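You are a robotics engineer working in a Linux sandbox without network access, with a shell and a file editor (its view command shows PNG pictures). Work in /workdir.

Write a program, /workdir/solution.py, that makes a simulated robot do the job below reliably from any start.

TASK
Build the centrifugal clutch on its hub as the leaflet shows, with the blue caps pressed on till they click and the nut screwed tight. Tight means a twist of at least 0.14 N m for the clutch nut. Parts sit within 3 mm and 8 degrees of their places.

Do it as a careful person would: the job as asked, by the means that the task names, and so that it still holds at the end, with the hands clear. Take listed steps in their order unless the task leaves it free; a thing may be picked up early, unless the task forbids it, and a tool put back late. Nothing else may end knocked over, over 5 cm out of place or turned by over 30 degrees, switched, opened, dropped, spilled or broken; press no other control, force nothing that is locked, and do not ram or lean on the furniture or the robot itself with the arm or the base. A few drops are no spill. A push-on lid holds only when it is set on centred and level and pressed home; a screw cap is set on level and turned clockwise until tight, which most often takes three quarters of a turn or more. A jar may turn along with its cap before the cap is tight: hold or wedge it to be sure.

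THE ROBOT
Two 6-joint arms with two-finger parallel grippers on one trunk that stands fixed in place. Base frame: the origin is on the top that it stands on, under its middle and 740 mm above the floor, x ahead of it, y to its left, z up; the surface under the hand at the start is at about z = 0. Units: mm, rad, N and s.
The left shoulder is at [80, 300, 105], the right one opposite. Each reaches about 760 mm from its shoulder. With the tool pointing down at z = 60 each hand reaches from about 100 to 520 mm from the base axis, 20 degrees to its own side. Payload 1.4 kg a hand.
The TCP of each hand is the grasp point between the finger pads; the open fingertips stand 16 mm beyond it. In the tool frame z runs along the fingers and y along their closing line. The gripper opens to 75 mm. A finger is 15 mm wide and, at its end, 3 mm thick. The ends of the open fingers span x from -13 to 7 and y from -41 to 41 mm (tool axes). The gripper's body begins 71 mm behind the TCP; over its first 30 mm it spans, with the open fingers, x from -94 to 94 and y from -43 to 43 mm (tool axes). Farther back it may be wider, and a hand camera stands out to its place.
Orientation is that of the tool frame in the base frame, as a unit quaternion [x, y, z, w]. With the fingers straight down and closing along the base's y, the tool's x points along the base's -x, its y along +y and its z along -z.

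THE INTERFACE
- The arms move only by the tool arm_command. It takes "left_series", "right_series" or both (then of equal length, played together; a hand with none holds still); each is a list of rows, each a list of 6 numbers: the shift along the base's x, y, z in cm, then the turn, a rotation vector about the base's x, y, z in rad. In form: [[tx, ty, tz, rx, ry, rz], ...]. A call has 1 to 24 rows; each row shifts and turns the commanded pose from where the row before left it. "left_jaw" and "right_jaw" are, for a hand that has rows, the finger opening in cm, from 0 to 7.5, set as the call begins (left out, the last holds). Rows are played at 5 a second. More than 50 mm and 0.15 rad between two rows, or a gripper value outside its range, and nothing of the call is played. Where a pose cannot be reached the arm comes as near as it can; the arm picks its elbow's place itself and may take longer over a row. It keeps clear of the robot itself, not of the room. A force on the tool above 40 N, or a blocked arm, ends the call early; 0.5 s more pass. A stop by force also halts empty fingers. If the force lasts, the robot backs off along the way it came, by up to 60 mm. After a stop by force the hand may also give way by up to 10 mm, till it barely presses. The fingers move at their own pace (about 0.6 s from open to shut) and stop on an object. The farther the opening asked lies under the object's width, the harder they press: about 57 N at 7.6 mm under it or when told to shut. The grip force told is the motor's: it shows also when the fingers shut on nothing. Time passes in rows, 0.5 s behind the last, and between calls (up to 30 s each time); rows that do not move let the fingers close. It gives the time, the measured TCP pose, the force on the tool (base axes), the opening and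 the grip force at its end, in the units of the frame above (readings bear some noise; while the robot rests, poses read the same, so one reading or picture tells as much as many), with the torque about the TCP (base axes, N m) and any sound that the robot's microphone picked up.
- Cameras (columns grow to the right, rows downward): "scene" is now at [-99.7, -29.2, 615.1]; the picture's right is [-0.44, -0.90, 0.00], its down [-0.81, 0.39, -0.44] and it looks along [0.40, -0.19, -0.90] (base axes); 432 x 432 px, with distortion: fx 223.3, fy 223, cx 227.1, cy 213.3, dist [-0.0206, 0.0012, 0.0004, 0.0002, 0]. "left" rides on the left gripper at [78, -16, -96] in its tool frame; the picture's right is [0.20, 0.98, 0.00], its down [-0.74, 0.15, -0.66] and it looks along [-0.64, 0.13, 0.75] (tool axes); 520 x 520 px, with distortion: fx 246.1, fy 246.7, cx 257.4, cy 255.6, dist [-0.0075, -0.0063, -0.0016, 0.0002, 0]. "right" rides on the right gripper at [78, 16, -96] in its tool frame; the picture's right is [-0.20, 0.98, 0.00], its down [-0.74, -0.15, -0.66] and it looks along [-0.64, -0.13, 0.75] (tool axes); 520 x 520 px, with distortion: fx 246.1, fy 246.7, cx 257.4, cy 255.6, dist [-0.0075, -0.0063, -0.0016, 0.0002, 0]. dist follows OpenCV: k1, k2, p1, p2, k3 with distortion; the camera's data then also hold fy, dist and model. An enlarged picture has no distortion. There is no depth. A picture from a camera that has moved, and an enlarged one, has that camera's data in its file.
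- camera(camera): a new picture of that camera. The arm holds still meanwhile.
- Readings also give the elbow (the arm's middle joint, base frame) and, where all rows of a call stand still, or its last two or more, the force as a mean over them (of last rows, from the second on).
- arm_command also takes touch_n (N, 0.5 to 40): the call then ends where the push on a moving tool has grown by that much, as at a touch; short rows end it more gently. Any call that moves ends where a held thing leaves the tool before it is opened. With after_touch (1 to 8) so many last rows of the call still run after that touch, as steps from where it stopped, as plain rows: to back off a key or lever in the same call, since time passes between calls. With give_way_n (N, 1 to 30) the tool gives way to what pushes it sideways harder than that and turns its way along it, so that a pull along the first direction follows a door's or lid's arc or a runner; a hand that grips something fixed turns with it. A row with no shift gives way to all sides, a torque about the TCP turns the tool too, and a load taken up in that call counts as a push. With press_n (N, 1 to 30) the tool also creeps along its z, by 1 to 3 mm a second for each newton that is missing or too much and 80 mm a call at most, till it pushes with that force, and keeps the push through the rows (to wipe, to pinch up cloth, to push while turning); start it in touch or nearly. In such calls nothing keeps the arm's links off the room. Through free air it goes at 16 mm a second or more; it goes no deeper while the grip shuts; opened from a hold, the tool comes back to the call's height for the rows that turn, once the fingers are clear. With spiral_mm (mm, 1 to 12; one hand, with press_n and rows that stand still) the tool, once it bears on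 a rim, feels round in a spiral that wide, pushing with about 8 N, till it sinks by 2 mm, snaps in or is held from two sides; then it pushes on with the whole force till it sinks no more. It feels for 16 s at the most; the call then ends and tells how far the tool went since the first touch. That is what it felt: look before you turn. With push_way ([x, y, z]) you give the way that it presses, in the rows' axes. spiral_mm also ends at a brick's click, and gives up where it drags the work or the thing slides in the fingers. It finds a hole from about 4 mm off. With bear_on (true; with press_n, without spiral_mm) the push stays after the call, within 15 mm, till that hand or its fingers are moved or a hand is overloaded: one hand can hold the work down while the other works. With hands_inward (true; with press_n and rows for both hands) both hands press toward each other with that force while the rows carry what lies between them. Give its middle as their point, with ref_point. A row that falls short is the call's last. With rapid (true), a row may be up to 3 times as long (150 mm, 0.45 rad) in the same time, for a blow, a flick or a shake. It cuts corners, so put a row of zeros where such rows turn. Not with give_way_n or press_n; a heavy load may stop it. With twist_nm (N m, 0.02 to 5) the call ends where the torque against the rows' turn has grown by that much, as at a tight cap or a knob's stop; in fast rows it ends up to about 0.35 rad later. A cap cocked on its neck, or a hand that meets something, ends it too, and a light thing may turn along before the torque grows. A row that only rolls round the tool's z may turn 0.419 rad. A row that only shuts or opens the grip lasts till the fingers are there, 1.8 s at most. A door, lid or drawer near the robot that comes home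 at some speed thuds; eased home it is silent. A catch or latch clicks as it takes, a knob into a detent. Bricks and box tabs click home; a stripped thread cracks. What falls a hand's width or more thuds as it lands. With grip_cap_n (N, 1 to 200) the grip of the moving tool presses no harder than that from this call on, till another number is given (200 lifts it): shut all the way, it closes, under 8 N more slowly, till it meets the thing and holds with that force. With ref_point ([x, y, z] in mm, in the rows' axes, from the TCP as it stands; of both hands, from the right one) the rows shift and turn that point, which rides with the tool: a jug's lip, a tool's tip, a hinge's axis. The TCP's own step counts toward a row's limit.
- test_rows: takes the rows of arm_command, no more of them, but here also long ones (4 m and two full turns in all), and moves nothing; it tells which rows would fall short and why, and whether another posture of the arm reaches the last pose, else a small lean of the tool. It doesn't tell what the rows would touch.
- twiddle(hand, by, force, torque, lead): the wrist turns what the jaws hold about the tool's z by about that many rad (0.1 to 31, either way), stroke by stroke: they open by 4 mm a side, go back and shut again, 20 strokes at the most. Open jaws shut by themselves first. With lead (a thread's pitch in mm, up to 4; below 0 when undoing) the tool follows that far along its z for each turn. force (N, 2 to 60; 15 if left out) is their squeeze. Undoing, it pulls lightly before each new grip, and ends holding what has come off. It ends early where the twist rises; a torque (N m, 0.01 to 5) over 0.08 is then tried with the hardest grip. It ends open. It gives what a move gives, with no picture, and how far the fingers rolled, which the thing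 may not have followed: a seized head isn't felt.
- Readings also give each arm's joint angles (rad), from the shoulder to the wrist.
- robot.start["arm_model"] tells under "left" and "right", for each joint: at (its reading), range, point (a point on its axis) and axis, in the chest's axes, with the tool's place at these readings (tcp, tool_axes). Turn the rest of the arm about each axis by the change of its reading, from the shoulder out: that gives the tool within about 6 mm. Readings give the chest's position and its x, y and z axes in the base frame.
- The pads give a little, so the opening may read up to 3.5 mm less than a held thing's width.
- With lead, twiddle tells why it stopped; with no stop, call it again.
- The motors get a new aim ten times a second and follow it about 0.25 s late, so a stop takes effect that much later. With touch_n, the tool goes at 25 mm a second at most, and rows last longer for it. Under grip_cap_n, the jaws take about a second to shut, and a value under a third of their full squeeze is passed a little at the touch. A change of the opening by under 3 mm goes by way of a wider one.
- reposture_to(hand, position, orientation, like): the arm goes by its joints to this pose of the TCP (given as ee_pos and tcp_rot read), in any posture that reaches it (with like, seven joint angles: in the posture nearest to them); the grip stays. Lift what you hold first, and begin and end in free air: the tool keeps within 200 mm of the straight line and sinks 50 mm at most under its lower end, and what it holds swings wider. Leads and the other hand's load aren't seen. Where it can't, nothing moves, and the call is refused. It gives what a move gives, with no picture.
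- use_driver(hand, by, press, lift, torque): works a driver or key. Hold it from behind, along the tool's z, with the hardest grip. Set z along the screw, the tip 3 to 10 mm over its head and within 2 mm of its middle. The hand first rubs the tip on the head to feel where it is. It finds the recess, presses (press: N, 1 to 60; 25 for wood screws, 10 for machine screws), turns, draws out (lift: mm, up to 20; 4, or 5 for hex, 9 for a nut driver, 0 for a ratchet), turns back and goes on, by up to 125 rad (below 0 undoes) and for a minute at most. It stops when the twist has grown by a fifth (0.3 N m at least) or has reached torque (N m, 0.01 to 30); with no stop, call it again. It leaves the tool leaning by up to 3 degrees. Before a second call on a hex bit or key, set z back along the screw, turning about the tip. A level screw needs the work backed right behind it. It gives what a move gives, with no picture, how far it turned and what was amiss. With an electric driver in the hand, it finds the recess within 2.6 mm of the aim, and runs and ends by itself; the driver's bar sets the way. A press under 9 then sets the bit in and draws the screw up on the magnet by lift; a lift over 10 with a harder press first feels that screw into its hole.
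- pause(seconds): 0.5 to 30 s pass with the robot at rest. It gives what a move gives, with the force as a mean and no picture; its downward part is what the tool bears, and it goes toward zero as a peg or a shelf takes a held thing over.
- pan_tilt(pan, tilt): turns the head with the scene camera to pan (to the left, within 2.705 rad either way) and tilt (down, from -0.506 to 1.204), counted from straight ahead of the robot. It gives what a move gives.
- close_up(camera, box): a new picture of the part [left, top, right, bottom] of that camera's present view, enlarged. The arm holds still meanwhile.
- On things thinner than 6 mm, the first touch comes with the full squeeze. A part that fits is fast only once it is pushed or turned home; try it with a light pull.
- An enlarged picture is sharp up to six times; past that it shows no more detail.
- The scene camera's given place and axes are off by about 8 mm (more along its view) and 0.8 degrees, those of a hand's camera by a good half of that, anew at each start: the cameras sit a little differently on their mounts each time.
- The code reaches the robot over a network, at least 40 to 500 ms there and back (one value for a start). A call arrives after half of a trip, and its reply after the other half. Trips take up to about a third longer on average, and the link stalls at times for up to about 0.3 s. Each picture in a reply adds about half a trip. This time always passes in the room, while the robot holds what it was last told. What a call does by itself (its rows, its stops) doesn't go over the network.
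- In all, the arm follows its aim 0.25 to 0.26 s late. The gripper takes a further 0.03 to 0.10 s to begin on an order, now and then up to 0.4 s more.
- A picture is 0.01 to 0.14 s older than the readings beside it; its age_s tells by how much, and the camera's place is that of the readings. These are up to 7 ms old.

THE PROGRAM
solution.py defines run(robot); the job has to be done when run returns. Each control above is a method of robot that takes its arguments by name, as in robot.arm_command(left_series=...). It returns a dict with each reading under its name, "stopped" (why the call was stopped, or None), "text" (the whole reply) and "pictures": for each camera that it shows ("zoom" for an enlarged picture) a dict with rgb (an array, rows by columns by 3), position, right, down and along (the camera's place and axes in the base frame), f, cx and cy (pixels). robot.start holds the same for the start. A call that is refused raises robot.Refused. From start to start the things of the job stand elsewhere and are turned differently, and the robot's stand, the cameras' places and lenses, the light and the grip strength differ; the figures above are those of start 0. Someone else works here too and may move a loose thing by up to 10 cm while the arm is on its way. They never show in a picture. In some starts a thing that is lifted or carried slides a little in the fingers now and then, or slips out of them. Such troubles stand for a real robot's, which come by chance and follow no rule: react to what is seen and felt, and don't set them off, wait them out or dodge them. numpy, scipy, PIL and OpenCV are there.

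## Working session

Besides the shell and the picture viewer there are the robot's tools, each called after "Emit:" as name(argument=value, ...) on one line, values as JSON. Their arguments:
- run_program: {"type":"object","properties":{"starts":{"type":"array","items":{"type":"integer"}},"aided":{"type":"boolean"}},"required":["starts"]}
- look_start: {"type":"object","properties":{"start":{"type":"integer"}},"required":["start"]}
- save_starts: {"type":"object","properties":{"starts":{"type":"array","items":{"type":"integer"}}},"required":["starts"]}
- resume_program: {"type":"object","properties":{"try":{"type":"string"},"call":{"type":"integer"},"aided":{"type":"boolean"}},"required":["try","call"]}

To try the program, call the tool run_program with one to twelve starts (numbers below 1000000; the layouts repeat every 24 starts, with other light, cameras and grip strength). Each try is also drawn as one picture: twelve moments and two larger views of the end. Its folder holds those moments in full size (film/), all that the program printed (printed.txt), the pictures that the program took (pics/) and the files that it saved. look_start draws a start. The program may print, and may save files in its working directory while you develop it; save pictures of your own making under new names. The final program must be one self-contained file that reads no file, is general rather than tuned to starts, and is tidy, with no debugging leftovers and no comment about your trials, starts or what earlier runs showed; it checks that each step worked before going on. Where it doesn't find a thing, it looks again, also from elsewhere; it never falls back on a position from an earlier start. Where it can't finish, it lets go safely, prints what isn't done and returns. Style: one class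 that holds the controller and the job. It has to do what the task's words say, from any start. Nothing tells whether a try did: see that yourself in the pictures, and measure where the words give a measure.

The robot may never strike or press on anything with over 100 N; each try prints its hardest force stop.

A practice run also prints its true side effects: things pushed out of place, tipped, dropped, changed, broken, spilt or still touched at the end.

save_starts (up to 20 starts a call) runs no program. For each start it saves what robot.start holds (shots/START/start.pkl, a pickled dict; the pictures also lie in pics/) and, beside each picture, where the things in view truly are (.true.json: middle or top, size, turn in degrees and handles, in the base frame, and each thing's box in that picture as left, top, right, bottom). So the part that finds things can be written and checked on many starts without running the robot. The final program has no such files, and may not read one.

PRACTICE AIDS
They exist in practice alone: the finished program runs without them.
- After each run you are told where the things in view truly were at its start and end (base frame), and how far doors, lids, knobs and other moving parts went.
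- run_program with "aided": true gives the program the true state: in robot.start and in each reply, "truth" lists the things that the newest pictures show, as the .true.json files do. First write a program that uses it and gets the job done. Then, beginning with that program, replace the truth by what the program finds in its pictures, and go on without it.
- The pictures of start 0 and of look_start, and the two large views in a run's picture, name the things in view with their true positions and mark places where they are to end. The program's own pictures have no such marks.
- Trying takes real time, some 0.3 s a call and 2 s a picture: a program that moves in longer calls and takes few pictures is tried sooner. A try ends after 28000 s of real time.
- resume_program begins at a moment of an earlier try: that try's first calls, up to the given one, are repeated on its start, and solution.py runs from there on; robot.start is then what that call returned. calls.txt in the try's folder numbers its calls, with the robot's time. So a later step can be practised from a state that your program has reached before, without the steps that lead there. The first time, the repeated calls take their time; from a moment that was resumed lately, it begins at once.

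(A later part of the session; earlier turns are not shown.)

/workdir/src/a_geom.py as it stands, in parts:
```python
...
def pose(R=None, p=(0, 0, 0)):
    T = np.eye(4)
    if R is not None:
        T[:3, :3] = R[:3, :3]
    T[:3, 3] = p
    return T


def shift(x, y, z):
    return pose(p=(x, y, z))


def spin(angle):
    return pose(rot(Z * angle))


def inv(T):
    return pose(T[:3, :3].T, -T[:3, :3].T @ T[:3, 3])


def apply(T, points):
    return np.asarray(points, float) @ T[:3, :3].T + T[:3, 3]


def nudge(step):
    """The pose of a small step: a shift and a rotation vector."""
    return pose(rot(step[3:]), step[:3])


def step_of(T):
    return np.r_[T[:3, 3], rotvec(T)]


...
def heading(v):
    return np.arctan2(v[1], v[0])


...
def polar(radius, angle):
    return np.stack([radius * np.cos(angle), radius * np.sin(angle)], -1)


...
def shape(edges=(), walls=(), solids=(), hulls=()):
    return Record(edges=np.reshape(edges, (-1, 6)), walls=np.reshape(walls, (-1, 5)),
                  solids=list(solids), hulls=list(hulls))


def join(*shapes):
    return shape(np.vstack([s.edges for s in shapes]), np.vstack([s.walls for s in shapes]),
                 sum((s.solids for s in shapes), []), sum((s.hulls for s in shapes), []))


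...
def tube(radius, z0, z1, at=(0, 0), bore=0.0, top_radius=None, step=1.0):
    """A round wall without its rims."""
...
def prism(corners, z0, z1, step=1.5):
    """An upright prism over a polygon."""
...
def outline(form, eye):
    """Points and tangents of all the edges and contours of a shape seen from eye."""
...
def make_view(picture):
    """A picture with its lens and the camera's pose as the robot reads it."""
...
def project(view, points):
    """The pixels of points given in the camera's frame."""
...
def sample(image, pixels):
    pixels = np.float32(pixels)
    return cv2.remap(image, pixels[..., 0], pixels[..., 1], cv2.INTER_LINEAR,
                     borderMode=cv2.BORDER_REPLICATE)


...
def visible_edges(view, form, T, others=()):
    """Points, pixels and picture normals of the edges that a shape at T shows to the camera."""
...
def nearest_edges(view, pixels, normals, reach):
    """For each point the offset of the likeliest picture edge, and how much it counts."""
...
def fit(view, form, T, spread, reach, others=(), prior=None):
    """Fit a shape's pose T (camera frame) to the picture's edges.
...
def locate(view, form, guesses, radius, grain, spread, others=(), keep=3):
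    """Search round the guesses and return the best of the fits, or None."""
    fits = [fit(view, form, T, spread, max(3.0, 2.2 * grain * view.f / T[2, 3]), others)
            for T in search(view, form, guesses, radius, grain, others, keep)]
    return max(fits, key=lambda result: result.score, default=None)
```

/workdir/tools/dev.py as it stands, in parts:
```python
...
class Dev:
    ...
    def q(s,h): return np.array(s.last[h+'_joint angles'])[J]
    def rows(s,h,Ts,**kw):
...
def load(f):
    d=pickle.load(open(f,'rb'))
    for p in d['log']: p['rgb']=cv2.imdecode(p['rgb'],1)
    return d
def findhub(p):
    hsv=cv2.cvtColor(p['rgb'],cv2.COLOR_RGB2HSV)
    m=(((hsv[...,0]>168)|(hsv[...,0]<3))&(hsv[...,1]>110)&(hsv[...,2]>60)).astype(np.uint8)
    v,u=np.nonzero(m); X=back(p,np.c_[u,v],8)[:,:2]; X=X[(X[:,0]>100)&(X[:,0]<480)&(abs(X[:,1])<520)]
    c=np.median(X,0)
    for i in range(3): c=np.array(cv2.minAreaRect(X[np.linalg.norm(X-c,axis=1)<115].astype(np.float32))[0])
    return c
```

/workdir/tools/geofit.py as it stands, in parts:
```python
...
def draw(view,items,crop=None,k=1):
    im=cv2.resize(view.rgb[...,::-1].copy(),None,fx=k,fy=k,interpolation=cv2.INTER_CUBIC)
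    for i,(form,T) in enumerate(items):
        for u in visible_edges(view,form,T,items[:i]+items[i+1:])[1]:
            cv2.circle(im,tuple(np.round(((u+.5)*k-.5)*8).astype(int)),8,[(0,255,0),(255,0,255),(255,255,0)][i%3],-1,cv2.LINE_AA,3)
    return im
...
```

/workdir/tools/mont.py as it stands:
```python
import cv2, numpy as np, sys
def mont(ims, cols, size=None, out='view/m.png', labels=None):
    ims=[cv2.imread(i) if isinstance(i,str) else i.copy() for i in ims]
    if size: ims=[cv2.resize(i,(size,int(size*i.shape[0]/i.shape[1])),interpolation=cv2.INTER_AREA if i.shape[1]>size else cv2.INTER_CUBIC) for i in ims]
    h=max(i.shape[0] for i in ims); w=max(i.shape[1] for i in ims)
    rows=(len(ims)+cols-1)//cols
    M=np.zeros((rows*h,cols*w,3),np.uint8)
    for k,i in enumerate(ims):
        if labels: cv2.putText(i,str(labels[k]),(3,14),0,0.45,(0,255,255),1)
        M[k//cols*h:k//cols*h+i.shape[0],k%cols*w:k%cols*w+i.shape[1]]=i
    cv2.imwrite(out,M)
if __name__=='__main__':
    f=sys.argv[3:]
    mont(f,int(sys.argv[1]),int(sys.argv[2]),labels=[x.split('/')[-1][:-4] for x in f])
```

View /workdir/view/m.png

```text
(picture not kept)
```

View /workdir/view/a.png

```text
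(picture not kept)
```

```bash
cd /workdir; ls . src tools data | head -80 | tr '\n' ' '
cat > tools/fitfinger.py <<'E'
from geofit import *
# silhouette fit of the fingertip hull over many starts; mount shift per start and hand is free
from scipy.optimize import least_squares
N=['xa','ya','xb','za','xc','yc','xd','yd']
def verts(p):
    xa,ya,xb,za,xc,yc,xd,yd=p
    return np.array([[xa,0,za],[xa,ya,za],[xb,0,za],[xb,ya,za],[xc,0,-14],[xc,yc,-14],[xd,0,-14],[xd,yd,-14]])
def form(p,o): 
    v=verts(p)+[0,o/2,0]; return shape(hulls=[v,v*[1,-1,1]])
p=np.array([5,2.5,-6,16,9,7,-32,7.])
sets=[]
for s in range(0,24,2):
    d=load(f'data/s{s}.pkl')
    for h in('left','right'):
        L=[q for q in d['log'] if q['tag']=='jaw' and q['cam']==h][:3]
        st=L[0]['state']; T=pose(Rotation.from_quat(st[h+'_tcp_rot']).as_matrix(),st[h+'_ee_pos'])
        V=[make_view(q) for q in L]; M=inv(V[0].pose)@T
        if s==0: print(h,inv(M).round(4))
        sets.append([s,h,V,[q['state'][h+'_opening'] for q in L],M,M])
for e in sets:
    e[5]=locate(e[2][0],form(p,e[3][0]),[shift(0,0,dz)@e[4] for dz in range(-10,11,2)],12,.5,[5,5,5,.005,.005,.005]).pose
for reach in (8,6,5,4,3,3,2.5):
    n=8; H=np.zeros((n+6*len(sets),)*2); g=np.zeros(len(H))
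    for i,e in enumerate(sets):
        T=e[5]; eye=inv(T)[:3,3]
        for v,o in zip(e[2],e[3]):
            f=form(p,o); pts,px,nr=visible_edges(v,f,T); off,w=nearest_edges(v,px,nr,reach)
            E=outline(f,eye)[:,:3]; idx=cKDTree(E).query(pts)[1]
            seen=apply(T,pts); pull=np.c_[nr,-(nr*seen[:,:2]).sum(1)/seen[:,2]]*v.f/seen[:,2:]@T[:3,:3]
            J=np.zeros((len(pts),len(H))); J[:,n+6*i:n+6*i+6]=np.c_[pull,np.cross(pts,pull)]
            for j in range(n):
                E2=outline(form(p+1e-4*np.eye(n)[j],o),eye)[:,:3]
                if len(E2)==len(E) and abs(E2-E).max()<.01: J[:,j]=((E2-E)[idx]*pull).sum(1)/1e-4
            w=w/(1+(off/(.5*reach))**2)**2/reach**2
            H+=J.T@(J*w[:,None]); g+=J.T@(w*off)
        k=1/np.array([3,3,3,.005,.005,.005])**2; sl=slice(n+6*i,n+6*i+6)
        H[sl,sl]+=np.diag(k); g[sl]-=k*step_of(inv(e[4])@T)
    H[:n,:n]+=np.diag([.1,.1,.1,100,.1,.1,.1,.1])
    s=np.linalg.solve(H,g); p=p+s[:n]
    for i,e in enumerate(sets): e[5]=e[5]@nudge(s[n+6*i:n+6*i+6])
print(dict(zip(N,p.round(2).tolist())))
D=np.array([step_of(e[4]@inv(e[5])) for e in sets])*[1,1,1,57.3,57.3,57.3]; print('cam frame err mean',D.mean(0).round(2),'sd',D.std(0).round(2),'max',abs(D).max(0).round(2))
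print([round(fit(e[2][0],form(p,e[3][0]),e[5],[1,1,1,.005,.005,.005],2.5).score,2).item() for e in sets])
mont([draw(sets[i][2][k],[(form(p,sets[i][3][k]),sets[i][5])])[60:330] for i,k in((0,0),(1,2),(5,1))],3)
E
python3 tools/fitfinger.py
```

```text
.: NOTES.md ba0.pkl data pics runs shots solution.py src start0 tools view  data: geo.pkl hub0.pkl hubfit.pkl partfit.pkl s0.pkl s1.pkl s10.pkl s11.pkl s12.pkl s13.pkl s14.pkl s15.pkl s16.pkl s17.pkl s18.pkl s19.pkl s2.pkl s20.pkl s21.pkl s22.pkl s23.pkl s3.pkl s4.pkl s5.pkl s6.pkl s7.pkl s8.pkl s9.pkl truth.pkl  src: a_geom.py  tools: __pycache__ ba0.py dev.py fithub.py fitparts.py fitparts2.py geofit.py kin.py mont.py left [[  0.2   -0.74  -0.64  76.88]
 [  0.98   0.15   0.13 -15.59]
 [ -0.    -0.66   0.75 -96.81]
 [  0.     0.     0.     1.  ]]
right [[ -0.2   -0.74  -0.64  78.41]
 [  0.98  -0.15  -0.13  16.7 ]
 [ -0.    -0.66   0.75 -96.66]
 [  0.     0.     0.     1.  ]]
{'xa': 4.72, 'ya': 2.84, 'xb': -6.89, 'za': 15.75, 'xc': 4.67, 'yc': 8.26, 'xd': -30.28, 'yd': 7.0}
cam frame err mean [-0.22 -0.63  1.15 -0.   -0.02 -0.05] sd [2.78 2.69 5.9  0.05 0.19 0.19] max [ 6.21  6.53 10.48  0.1   0.4   0.43]
[0.86, 0.85, 0.84, 0.81, 0.87, 0.84, 0.85, 0.83, 0.86, 0.81, 0.83, 0.85, 0.83, 0.86, 0.86, 0.81, 0.84, 0.85, 0.85, 0.84, 0.85, 0.83, 0.85, 0.82]
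```

View /workdir/view/m.png

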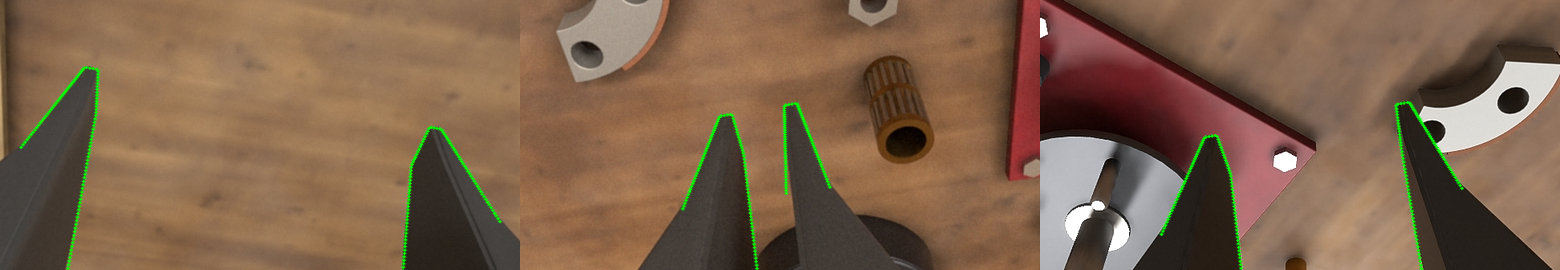

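```bash
cd /workdir
cat > tools/mos.py <<'E'
from geofit import *
def mosaic(overview,tiles):
    f=np.median([t.f for t in tiles]); n=len(tiles[0].rgb)
    corners=np.vstack([(np.array([[0,0],[n-1,n-1]])-t.lens[:2,2])*f/t.f for t in tiles])
    low=np.floor(corners.min(0)); size=tuple((np.ceil(corners.max(0))-low).astype(int))
    total=np.zeros((size[1],size[0],4),np.float32)
    grid=np.dstack(np.meshgrid(np.arange(12,n,24),np.arange(12,n,24)))-.5
    ramp=np.minimum(np.minimum(np.arange(n),np.arange(n)[::-1])+.1,20); weight=np.float32(np.outer(ramp,ramp))[...,None]
    soft=cv2.blur(overview.smooth,(3,3)); G=[]
    for t in tiles:
        rays=np.dstack([(grid-t.lens[:2,2])/t.f,np.ones(grid.shape[:2])])*500
        gain=np.median((sample(soft,project(overview,rays))+1)/(sample(cv2.blur(t.smooth,(24,24)),grid)+1),axis=(0,1)); G.append(gain)
        M=np.c_[np.eye(2)*f/t.f,-t.lens[:2,2]*f/t.f-low]
        total+=cv2.warpAffine(np.dstack([t.rgb*np.float32(gain),np.ones((n,n),np.float32)])*weight,M,size)
    rgb=np.uint8(np.clip(total[...,:3]/np.maximum(total[...,3:],1e-6),0,255))
    R=overview.pose
    return make_view(dict(rgb=rgb,f=f,cx=-low[0],cy=-low[1],right=R[:3,0],down=R[:3,1],along=R[:3,2],position=R[:3,3])),np.array(G)
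if __name__=='__main__':
    out=[]
    for s in range(24):
        d=load(f'data/s{s}.pkl'); o=make_view([p for p in d['log'] if p['tag']=='over'][0])
        m,G=mosaic(o,[make_view(p) for p in d['log'] if p['tag']=='tile'])
        cv2.imwrite(f'data/mos{s}.png',m.rgb[...,::-1]); m.smooth=None; pickle.dump(m,open(f'data/mos{s}.pkl','wb'))
        if s<3: print(m.rgb.shape,G.min(0),G.max(0))
E
python3 tools/mos.py; python3 - <<'E'
import sys; sys.path[:0]=['tools']
from geofit import *
truth=pickle.load(open('data/truth.pkl','rb')); rows={}
for s in range(24):
    m=pickle.load(open(f'data/mos{s}.pkl','rb'))
    for kind in('bush','damper','cap','nut','washer','bearing'):
        T=sorted([t for t in truth[s] if t['kind']==kind],key=lambda t:(-t['tilt'],-t['centre'][2]))
        im=np.zeros((120,120,3),np.uint8)
        if T:
            u=project(m,apply(inv(m.pose),T[0]['centre'])); im=cv2.getRectSubPix(m.rgb[...,::-1].copy(),(120,120),tuple(u))
        rows.setdefault(kind,[]).append(im)
mont([im for h in(0,12) for k in rows for im in rows[k][h:h+12]],12,out='view/a.png')
E
python3 tools/mont.py 1 1500 data/mos7.png
```

```text
(1235, 2017, 3) [0.95 0.95 0.95] [1.   1.   1.01]
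(1235, 2021, 3) [0.91 0.91 0.91] [1.09 1.09 1.1 ]
(1234, 2024, 3) [0.94 0.94 0.94] [1.03 1.03 1.03]
```

View /workdir/view/m.png

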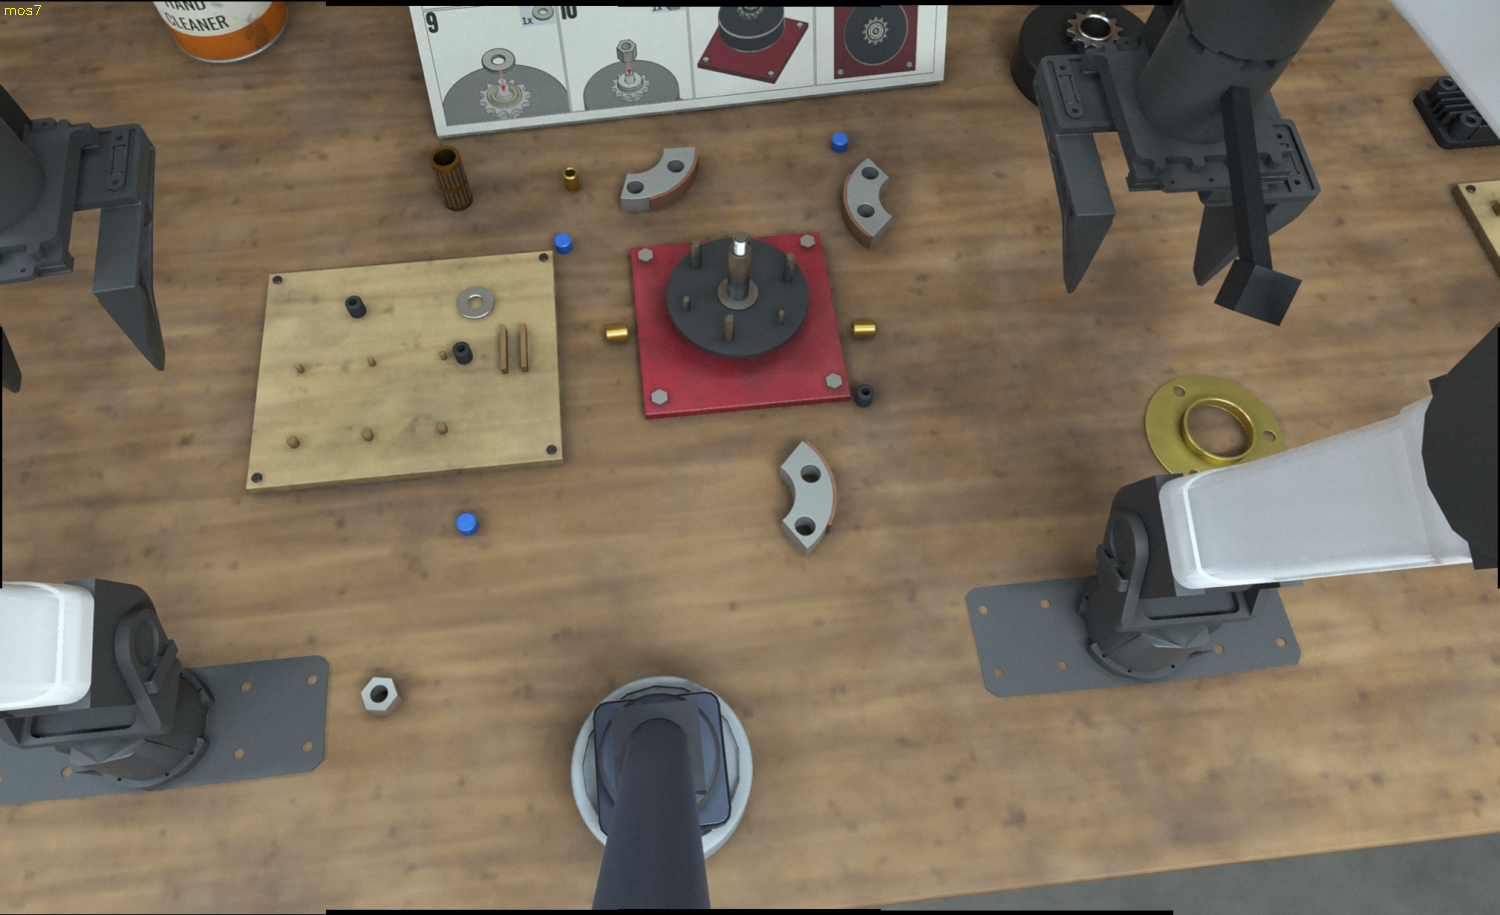

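View /workdir/view/a.png

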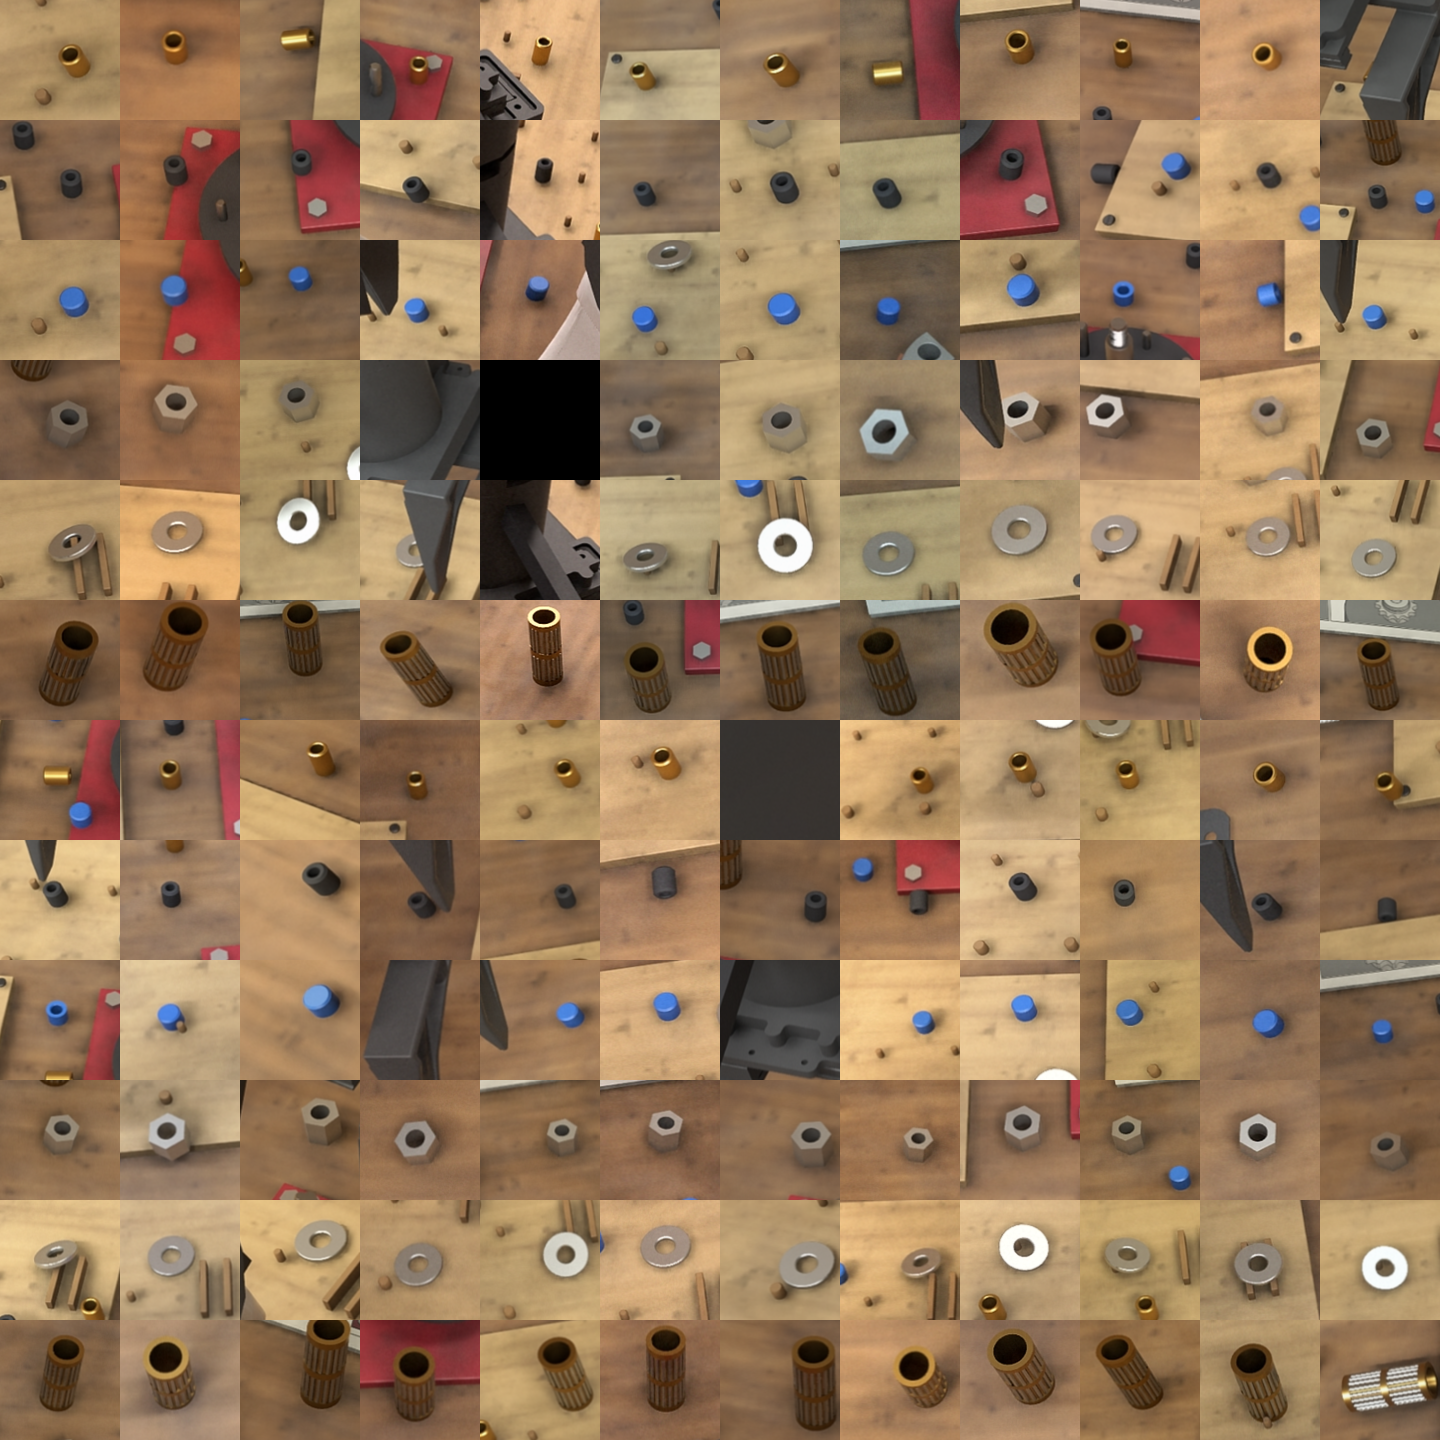

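```bash
cd /workdir
cat > src/b_models.py <<'E'


# ---------------------------------------------------------------- the clutch
# Every part has its origin in the middle of its foot and its axis along z.

PIN_CIRCLE = 37.7
BASE_HALF, BASE_TOP, DISC_TOP = 72.0, 8.0, 39.1
LONG_PIN_TOP, SHORT_PIN_TOP, SHAFT_TOP = 65.9, 52.9, 103.9


def sleeve(radius, height, chamfer, bore=0.0, closed=False):
    """A short tube with a chamfered top."""
    wall = tube(radius, 0, height - chamfer)
    rims = [rim(radius, 0.4 * chamfer), rim(radius, height - chamfer), rim(radius - 0.95 * chamfer, height),
            tube(radius, height - chamfer, height, top_radius=radius - chamfer), rim(bore, 0)]
    return join(wall, *rims, *([] if closed else [rim(bore, height)]))


def spindle_shape():
    pieces = [tube(49.85, 33.7, DISC_TOP), rim(49.85, DISC_TOP), rim(49.85, 33.7), rim(14.2, 41.3),
              tube(7.5, 41.3, 87), tube(5, 89, 102.4), rim(4.35, SHAFT_TOP)]
    for k in range(6):
        at = polar(PIN_CIRCLE, 60 * k * DEG)
        radius, tip, top = (2.5, 1.77, SHORT_PIN_TOP) if k % 2 else (3.5, 2.47, LONG_PIN_TOP)
        pieces += [tube(radius, DISC_TOP, top - 1.5, at), rim(tip, top, at)]
    return join(*pieces)


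def base_shape(yaw):
    return prism(polar(BASE_HALF * 2 ** 0.5, yaw + (45 + 90 * np.arange(4)) * DEG), 0.7, BASE_TOP, 3)


def shoe_shape():
    """Its origin is the hub's axis, and its pivot hole lies on the x axis."""
    body, lining = np.linspace(-13.7, 89.8, 15) * DEG, np.linspace(12.2, 89.3, 13) * DEG
    return join(prism(np.r_[polar(49.16, body), polar(24.3, body[::-1])], 0, 15.4),
                prism(np.r_[polar(51.64, lining), polar(48, lining[::-1])], 0, 14.9),
                rim(6.6, 15.4, polar(PIN_CIRCLE, 0)), rim(6.6, 15.4, polar(PIN_CIRCLE, 60 * DEG)))


def plate_shape():
    holes = [rim(4.16, 1.7, polar(PIN_CIRCLE, 120 * k * DEG)) for k in range(3)]
    return join(tube(47.08, 0, 1.7, bore=22.1), rim(47.08, 1.7), tube(24.3, 1.7, 10.3, bore=22.1),
                rim(24.3, 10.3), rim(22.1, 10.3), rim(22.1, 0.4), *holes)


def drum_shape():
    teeth = (np.arange(48) // 4 * 30 + np.tile([-11, -2, 2, 11], 12)) * DEG
    sprocket = prism(polar(np.tile([18, 22.7, 22.7, 18], 12), teeth), 41.5, 46, 2.5)
    sprocket.edges = sprocket.edges[sprocket.edges[:, 2] > 45.9]
    return join(tube(55.5, 0, 32), rim(55.5, 0), rim(54.9, 32.8), sprocket,
                tube(14.6, 33, 47.5), rim(14.6, 47.5), rim(11.9, 47.5))


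SHAPES = {
    "bush": sleeve(5.85, 16, 0.9, 4.23),
    "damper": sleeve(6.2, 14, 1.1, 2.92),
    "shoe": shoe_shape(),
    "plate": plate_shape(),
    "cap": sleeve(6.55, 10, 1.05, 3.9, closed=True),
    "bearing": join(tube(11.37, 0, 48), *[rim(r, z) for r in (11.4, 8.24) for z in (0, 48)]),
    "drum": drum_shape(),
    "washer": sleeve(14, 2.9, 0.45, 5.9),
    "nut": join(prism(polar(10.97, 60 * np.arange(6) * DEG), 0, 15, 1), rim(5.24, 15), rim(5.24, 0)),
}
SPINDLE = spindle_shape()

# One finger in the tool frame, with y counted from its pad: the tip and the wider root.
FINGER_TIP = np.array([[4.72, 0, 15.75], [4.72, 2.84, 15.75], [-6.9, 0, 15.75], [-6.9, 2.84, 15.75],
                       [4.67, 0, -14], [4.67, 8.26, -14], [-30.3, 0, -14], [-30.3, 7, -14]])
FINGER_ROOT = np.r_[FINGER_TIP[4:], [[18, 0, -56], [18, 30, -56], [-62, 0, -56], [-62, 26, -56]]]


def both_fingers(corners, opening):
    corners = corners + Y * opening / 2
    return [corners, corners * [1, -1, 1]]
E
cat > tools/lib.py <<'E'
import sys,pickle,glob; sys.path[:0]=['/workdir/tools']
for _f in sorted(glob.glob('/workdir/src/[a-z]_*.py')): exec(compile(open(_f).read(),_f,'exec'))
from mont import mont
np.set_printoptions(precision=2,suppress=True,linewidth=200)
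def load(f):
    d=pickle.load(open(f,'rb'))
    for p in d['log']: p['rgb']=cv2.imdecode(p['rgb'],1)
    return d
def draw(view,items,k=1):
    im=cv2.resize(view.rgb[...,::-1].copy(),None,fx=k,fy=k,interpolation=cv2.INTER_CUBIC)
    for i,(form,T) in enumerate(items):
        for u in visible_edges(view,form,T,items[:i]+items[i+1:])[1]:
            cv2.circle(im,tuple(np.round(((u+.5)*k-.5)*8).astype(int)),7,[(0,255,0),(255,0,255),(255,255,0)][i%3],-1,cv2.LINE_AA,3)
    return im
def getmos(s):
    m=pickle.load(open(f'/workdir/data/mos{s}.pkl','rb')); m.smooth=cv2.GaussianBlur(np.float32(m.rgb),(0,0),.8); return m
E
cat > tools/hubs.py <<'E'
from lib import *
from dev import findhub
truth=pickle.load(open('data/truth.pkl','rb')); OUT={}
for s in range(24):
    d=load(f'data/s{s}.pkl'); m=getmos(s); c=findhub([p for p in d['log'] if p['tag']=='over'][0]); C=inv(m.pose)
    b=locate(m,base_shape(0),[C@shift(*c,0)@spin(a*DEG) for a in range(-45,45,3)],30,2,[9,9,9,.02,.02,.1],others=[(SPINDLE,C@shift(*c,0))])
    r=max((fit(m,SPINDLE,b.pose@spin(a*DEG),[1,1,1,.005,.005,.05],4) for a in range(0,120,4)),key=lambda r:r.score)
    rel=step_of(inv(b.pose)@r.pose); W=m.pose@r.pose; form=join(SPINDLE,base_shape(-rel[5]))
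    obs=[]; ph=[]
    for h in('left','right'):
        j=[q for q in d['log'] if q['tag']=='jaw' and q['cam']==h][0]; st=j['state']; v=make_view(j)
        M0=inv(v.pose)@pose(Rotation.from_quat(st[h+'_tcp_rot']).as_matrix(),st[h+'_ee_pos'])
        M=locate(v,shape(hulls=both_fingers(FINGER_TIP,st[h+'_opening'])),[shift(0,0,dz)@M0 for dz in range(-14,15,2)],12,.5,[5,5,5,.003,.003,.003]).pose
        for p in d['log']:
            if p['tag']!='hub' or p['cam']!=h: continue
            v=make_view(p)
            for hull in both_fingers(FINGER_TIP,75)+both_fingers(FINGER_ROOT,75): cv2.fillConvexPoly(v.masked,cv2.convexHull(np.int32(project(v,apply(M,hull)))),1)
            v.masked=cv2.dilate(v.masked,np.ones((5,5))); G=M@inv(M0)@inv(v.pose)@W
            f=locate(v,form,[shift(*G[:3,3]*k)@G@spin(a*DEG) for k in(-.09,-.06,-.03,0,.03,.06,.09) for a in(-4,0,4)],50,2.5,[15,15,15,.07,.07,.07],keep=4)
            if f is None: continue
            obs.append(dict(h=h,state=p['state'],cam=v.pose,M=M,M0=M0,T=f.pose,score=f.score,info=f.info))
            if f.score>.6 and f.pose[2,3]<220: ph.append(step_of(inv(fit(v,base_shape(-rel[5]),f.pose,[.1,.1,.1,.001,.001,.05],3).pose)@fit(v,SPINDLE,f.pose,[.1,.1,.1,.001,.001,.05],3).pose)[5]/DEG)
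    OUT[s]=dict(W=W,obs=obs,phase=rel[5],start=d['start'])
    print(s,W[:3,3].round(0),'plate %.1f phase %.1f'%(heading((m.pose@b.pose)[:,0])/DEG,rel[5]/DEG),'%.2f %.2f'%(b.score,r.score),'dphase %.1f'%np.median(ph+[0]),' '.join('%.0f'%(o['score']*100) for o in obs))
pickle.dump(OUT,open('data/hubobs.pkl','wb'))
E
time python3 tools/hubs.py
```

```text
0 [ 313. -137.  -10.] plate -0.1 phase 44.1 0.90 0.79 dphase -0.0 79 71 78 82 75 80 79 83 84 86 83 86 92 57 79 81
1 [317.  73.  -1.] plate -0.3 phase 44.1 0.90 0.78 dphase 0.0 84 71 78 83 75 54 66 84 72 90 76 70 77 76 74 72
2 [267. -83.   7.] plate -0.7 phase 44.3 0.86 0.79 dphase -0.2 73 81 78 85 70 79 74 81 85 79 83 84 81 88 85 82
3 [304. 170.  -3.] plate -0.1 phase 44.1 0.90 0.75 dphase 0.0 85 79 79 85 84 88 82 82 78 77 76 80 78 73 75 78
4 [ 339. -420.   -6.] plate -45.8 phase 74.0 0.83 0.52 dphase 0.0 74 66 78 73 73 74 88 89 86 87 85 90 85 89 88 84
5 [295. -24.   5.] plate 0.2 phase 44.1 0.95 0.79 dphase -0.1 77 77 80 84 76 83 89 81 84 80 71 82 81 72 77
6 [ 308. -133.   -4.] plate 0.4 phase 44.0 0.90 0.79 dphase 0.0 38 61 38 75 50 44 77 79 84 88 80 78 86 86 86
7 [307. -73.  -7.] plate 0.2 phase 44.0 0.94 0.79 dphase 0.0 84 89 84 80 78 88 80 86 55 84 84 84 78 80 81 77
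8 [324. -78.  -8.] plate 0.7 phase 44.0 0.98 0.83 dphase 0.0 75 79 83 89 77 81 81 47 85 69 82 82 89 88 84
9 [303.  80.  12.] plate -0.3 phase 44.0 0.89 0.82 dphase -0.0 76 81 88 86 85 84 99 73 83 74 78 82 82 78 81 82
10 [ 311. -137.   -0.] plate -0.6 phase 43.9 0.91 0.75 dphase 0.0 86 80 73 73 82 72 88 87 84 71 55 88 84 71 50
11 [295.  69.   0.] plate -0.6 phase 44.3 0.95 0.82 dphase -0.4 79 82 82 76 78 77 77 78 86 81 82 76 74 77 78 79
12 [310.  71.   5.] plate -0.1 phase 44.1 0.92 0.78 dphase 0.0 55 48 34 55 45 66 64 43 50 68 82 78 77 80 81 80
13 [315. -75.  -1.] plate 0.1 phase 44.1 0.96 0.82 dphase -0.2 72 76 79 86 80 88 80 89 90 78 84 81 91 87 85 88
14 [272. 313.   4.] plate -0.7 phase 44.0 0.94 0.78 dphase -0.1 75 83 92 85 86 86 83 76 85 87 74 73 77 75 71 75
15 [307. -27.  -2.] plate -0.2 phase 43.2 0.82 0.56 dphase 0.0 82 83 84 75 90 83 76 71 68 74 76 73 58 81 78 69
16 [ 316. -147.   -7.] plate -0.2 phase 44.1 0.90 0.73 dphase -0.0 64 74 75 35 61 33 86 82 50 59 75 90 82 76 88
17 [ 320. -135.   -4.] plate -0.4 phase 44.2 0.92 0.77 dphase -0.1 77 75 82 73 77 81 83 84 84 84 74 84 85 72 88 79
18 [306. 151.   5.] plate -0.7 phase 44.0 0.84 0.78 dphase 0.1 79 72 77 77 86 72 88 73 82 75 80 85 78 86 79 88
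19 [313. -43. -11.] plate -0.6 phase 44.2 0.92 0.79 dphase -0.0 83 87 86 81 86 74 84 80 63 70 84 84 71 78 56 85
20 [316. -33.   1.] plate -0.3 phase 44.0 0.95 0.85 dphase 0.0 76 93 91 87 82 81 80 90 84 80 80 83 92 79 82
21 [ 322. -123.  -12.] plate -0.1 phase 44.1 0.93 0.78 dphase -0.1 76 69 73 71 74 74 91 84 87 74 83 68 88 85 77 91
22 [ 311. -125.   -5.] plate 0.2 phase 44.2 0.84 0.41 dphase -0.1 78 70 80 79 81 80 83 87 87 87 82 82 78 86 81 83
23 [ 306. -129.   -2.] plate 0.0 phase 41.8 0.75 0.50 dphase 2.1 77 75 74 76 77 78 76 70 68 71 69 74 77
real	2m7.515s
user	2m6.500s
sys	0m0.763s
```

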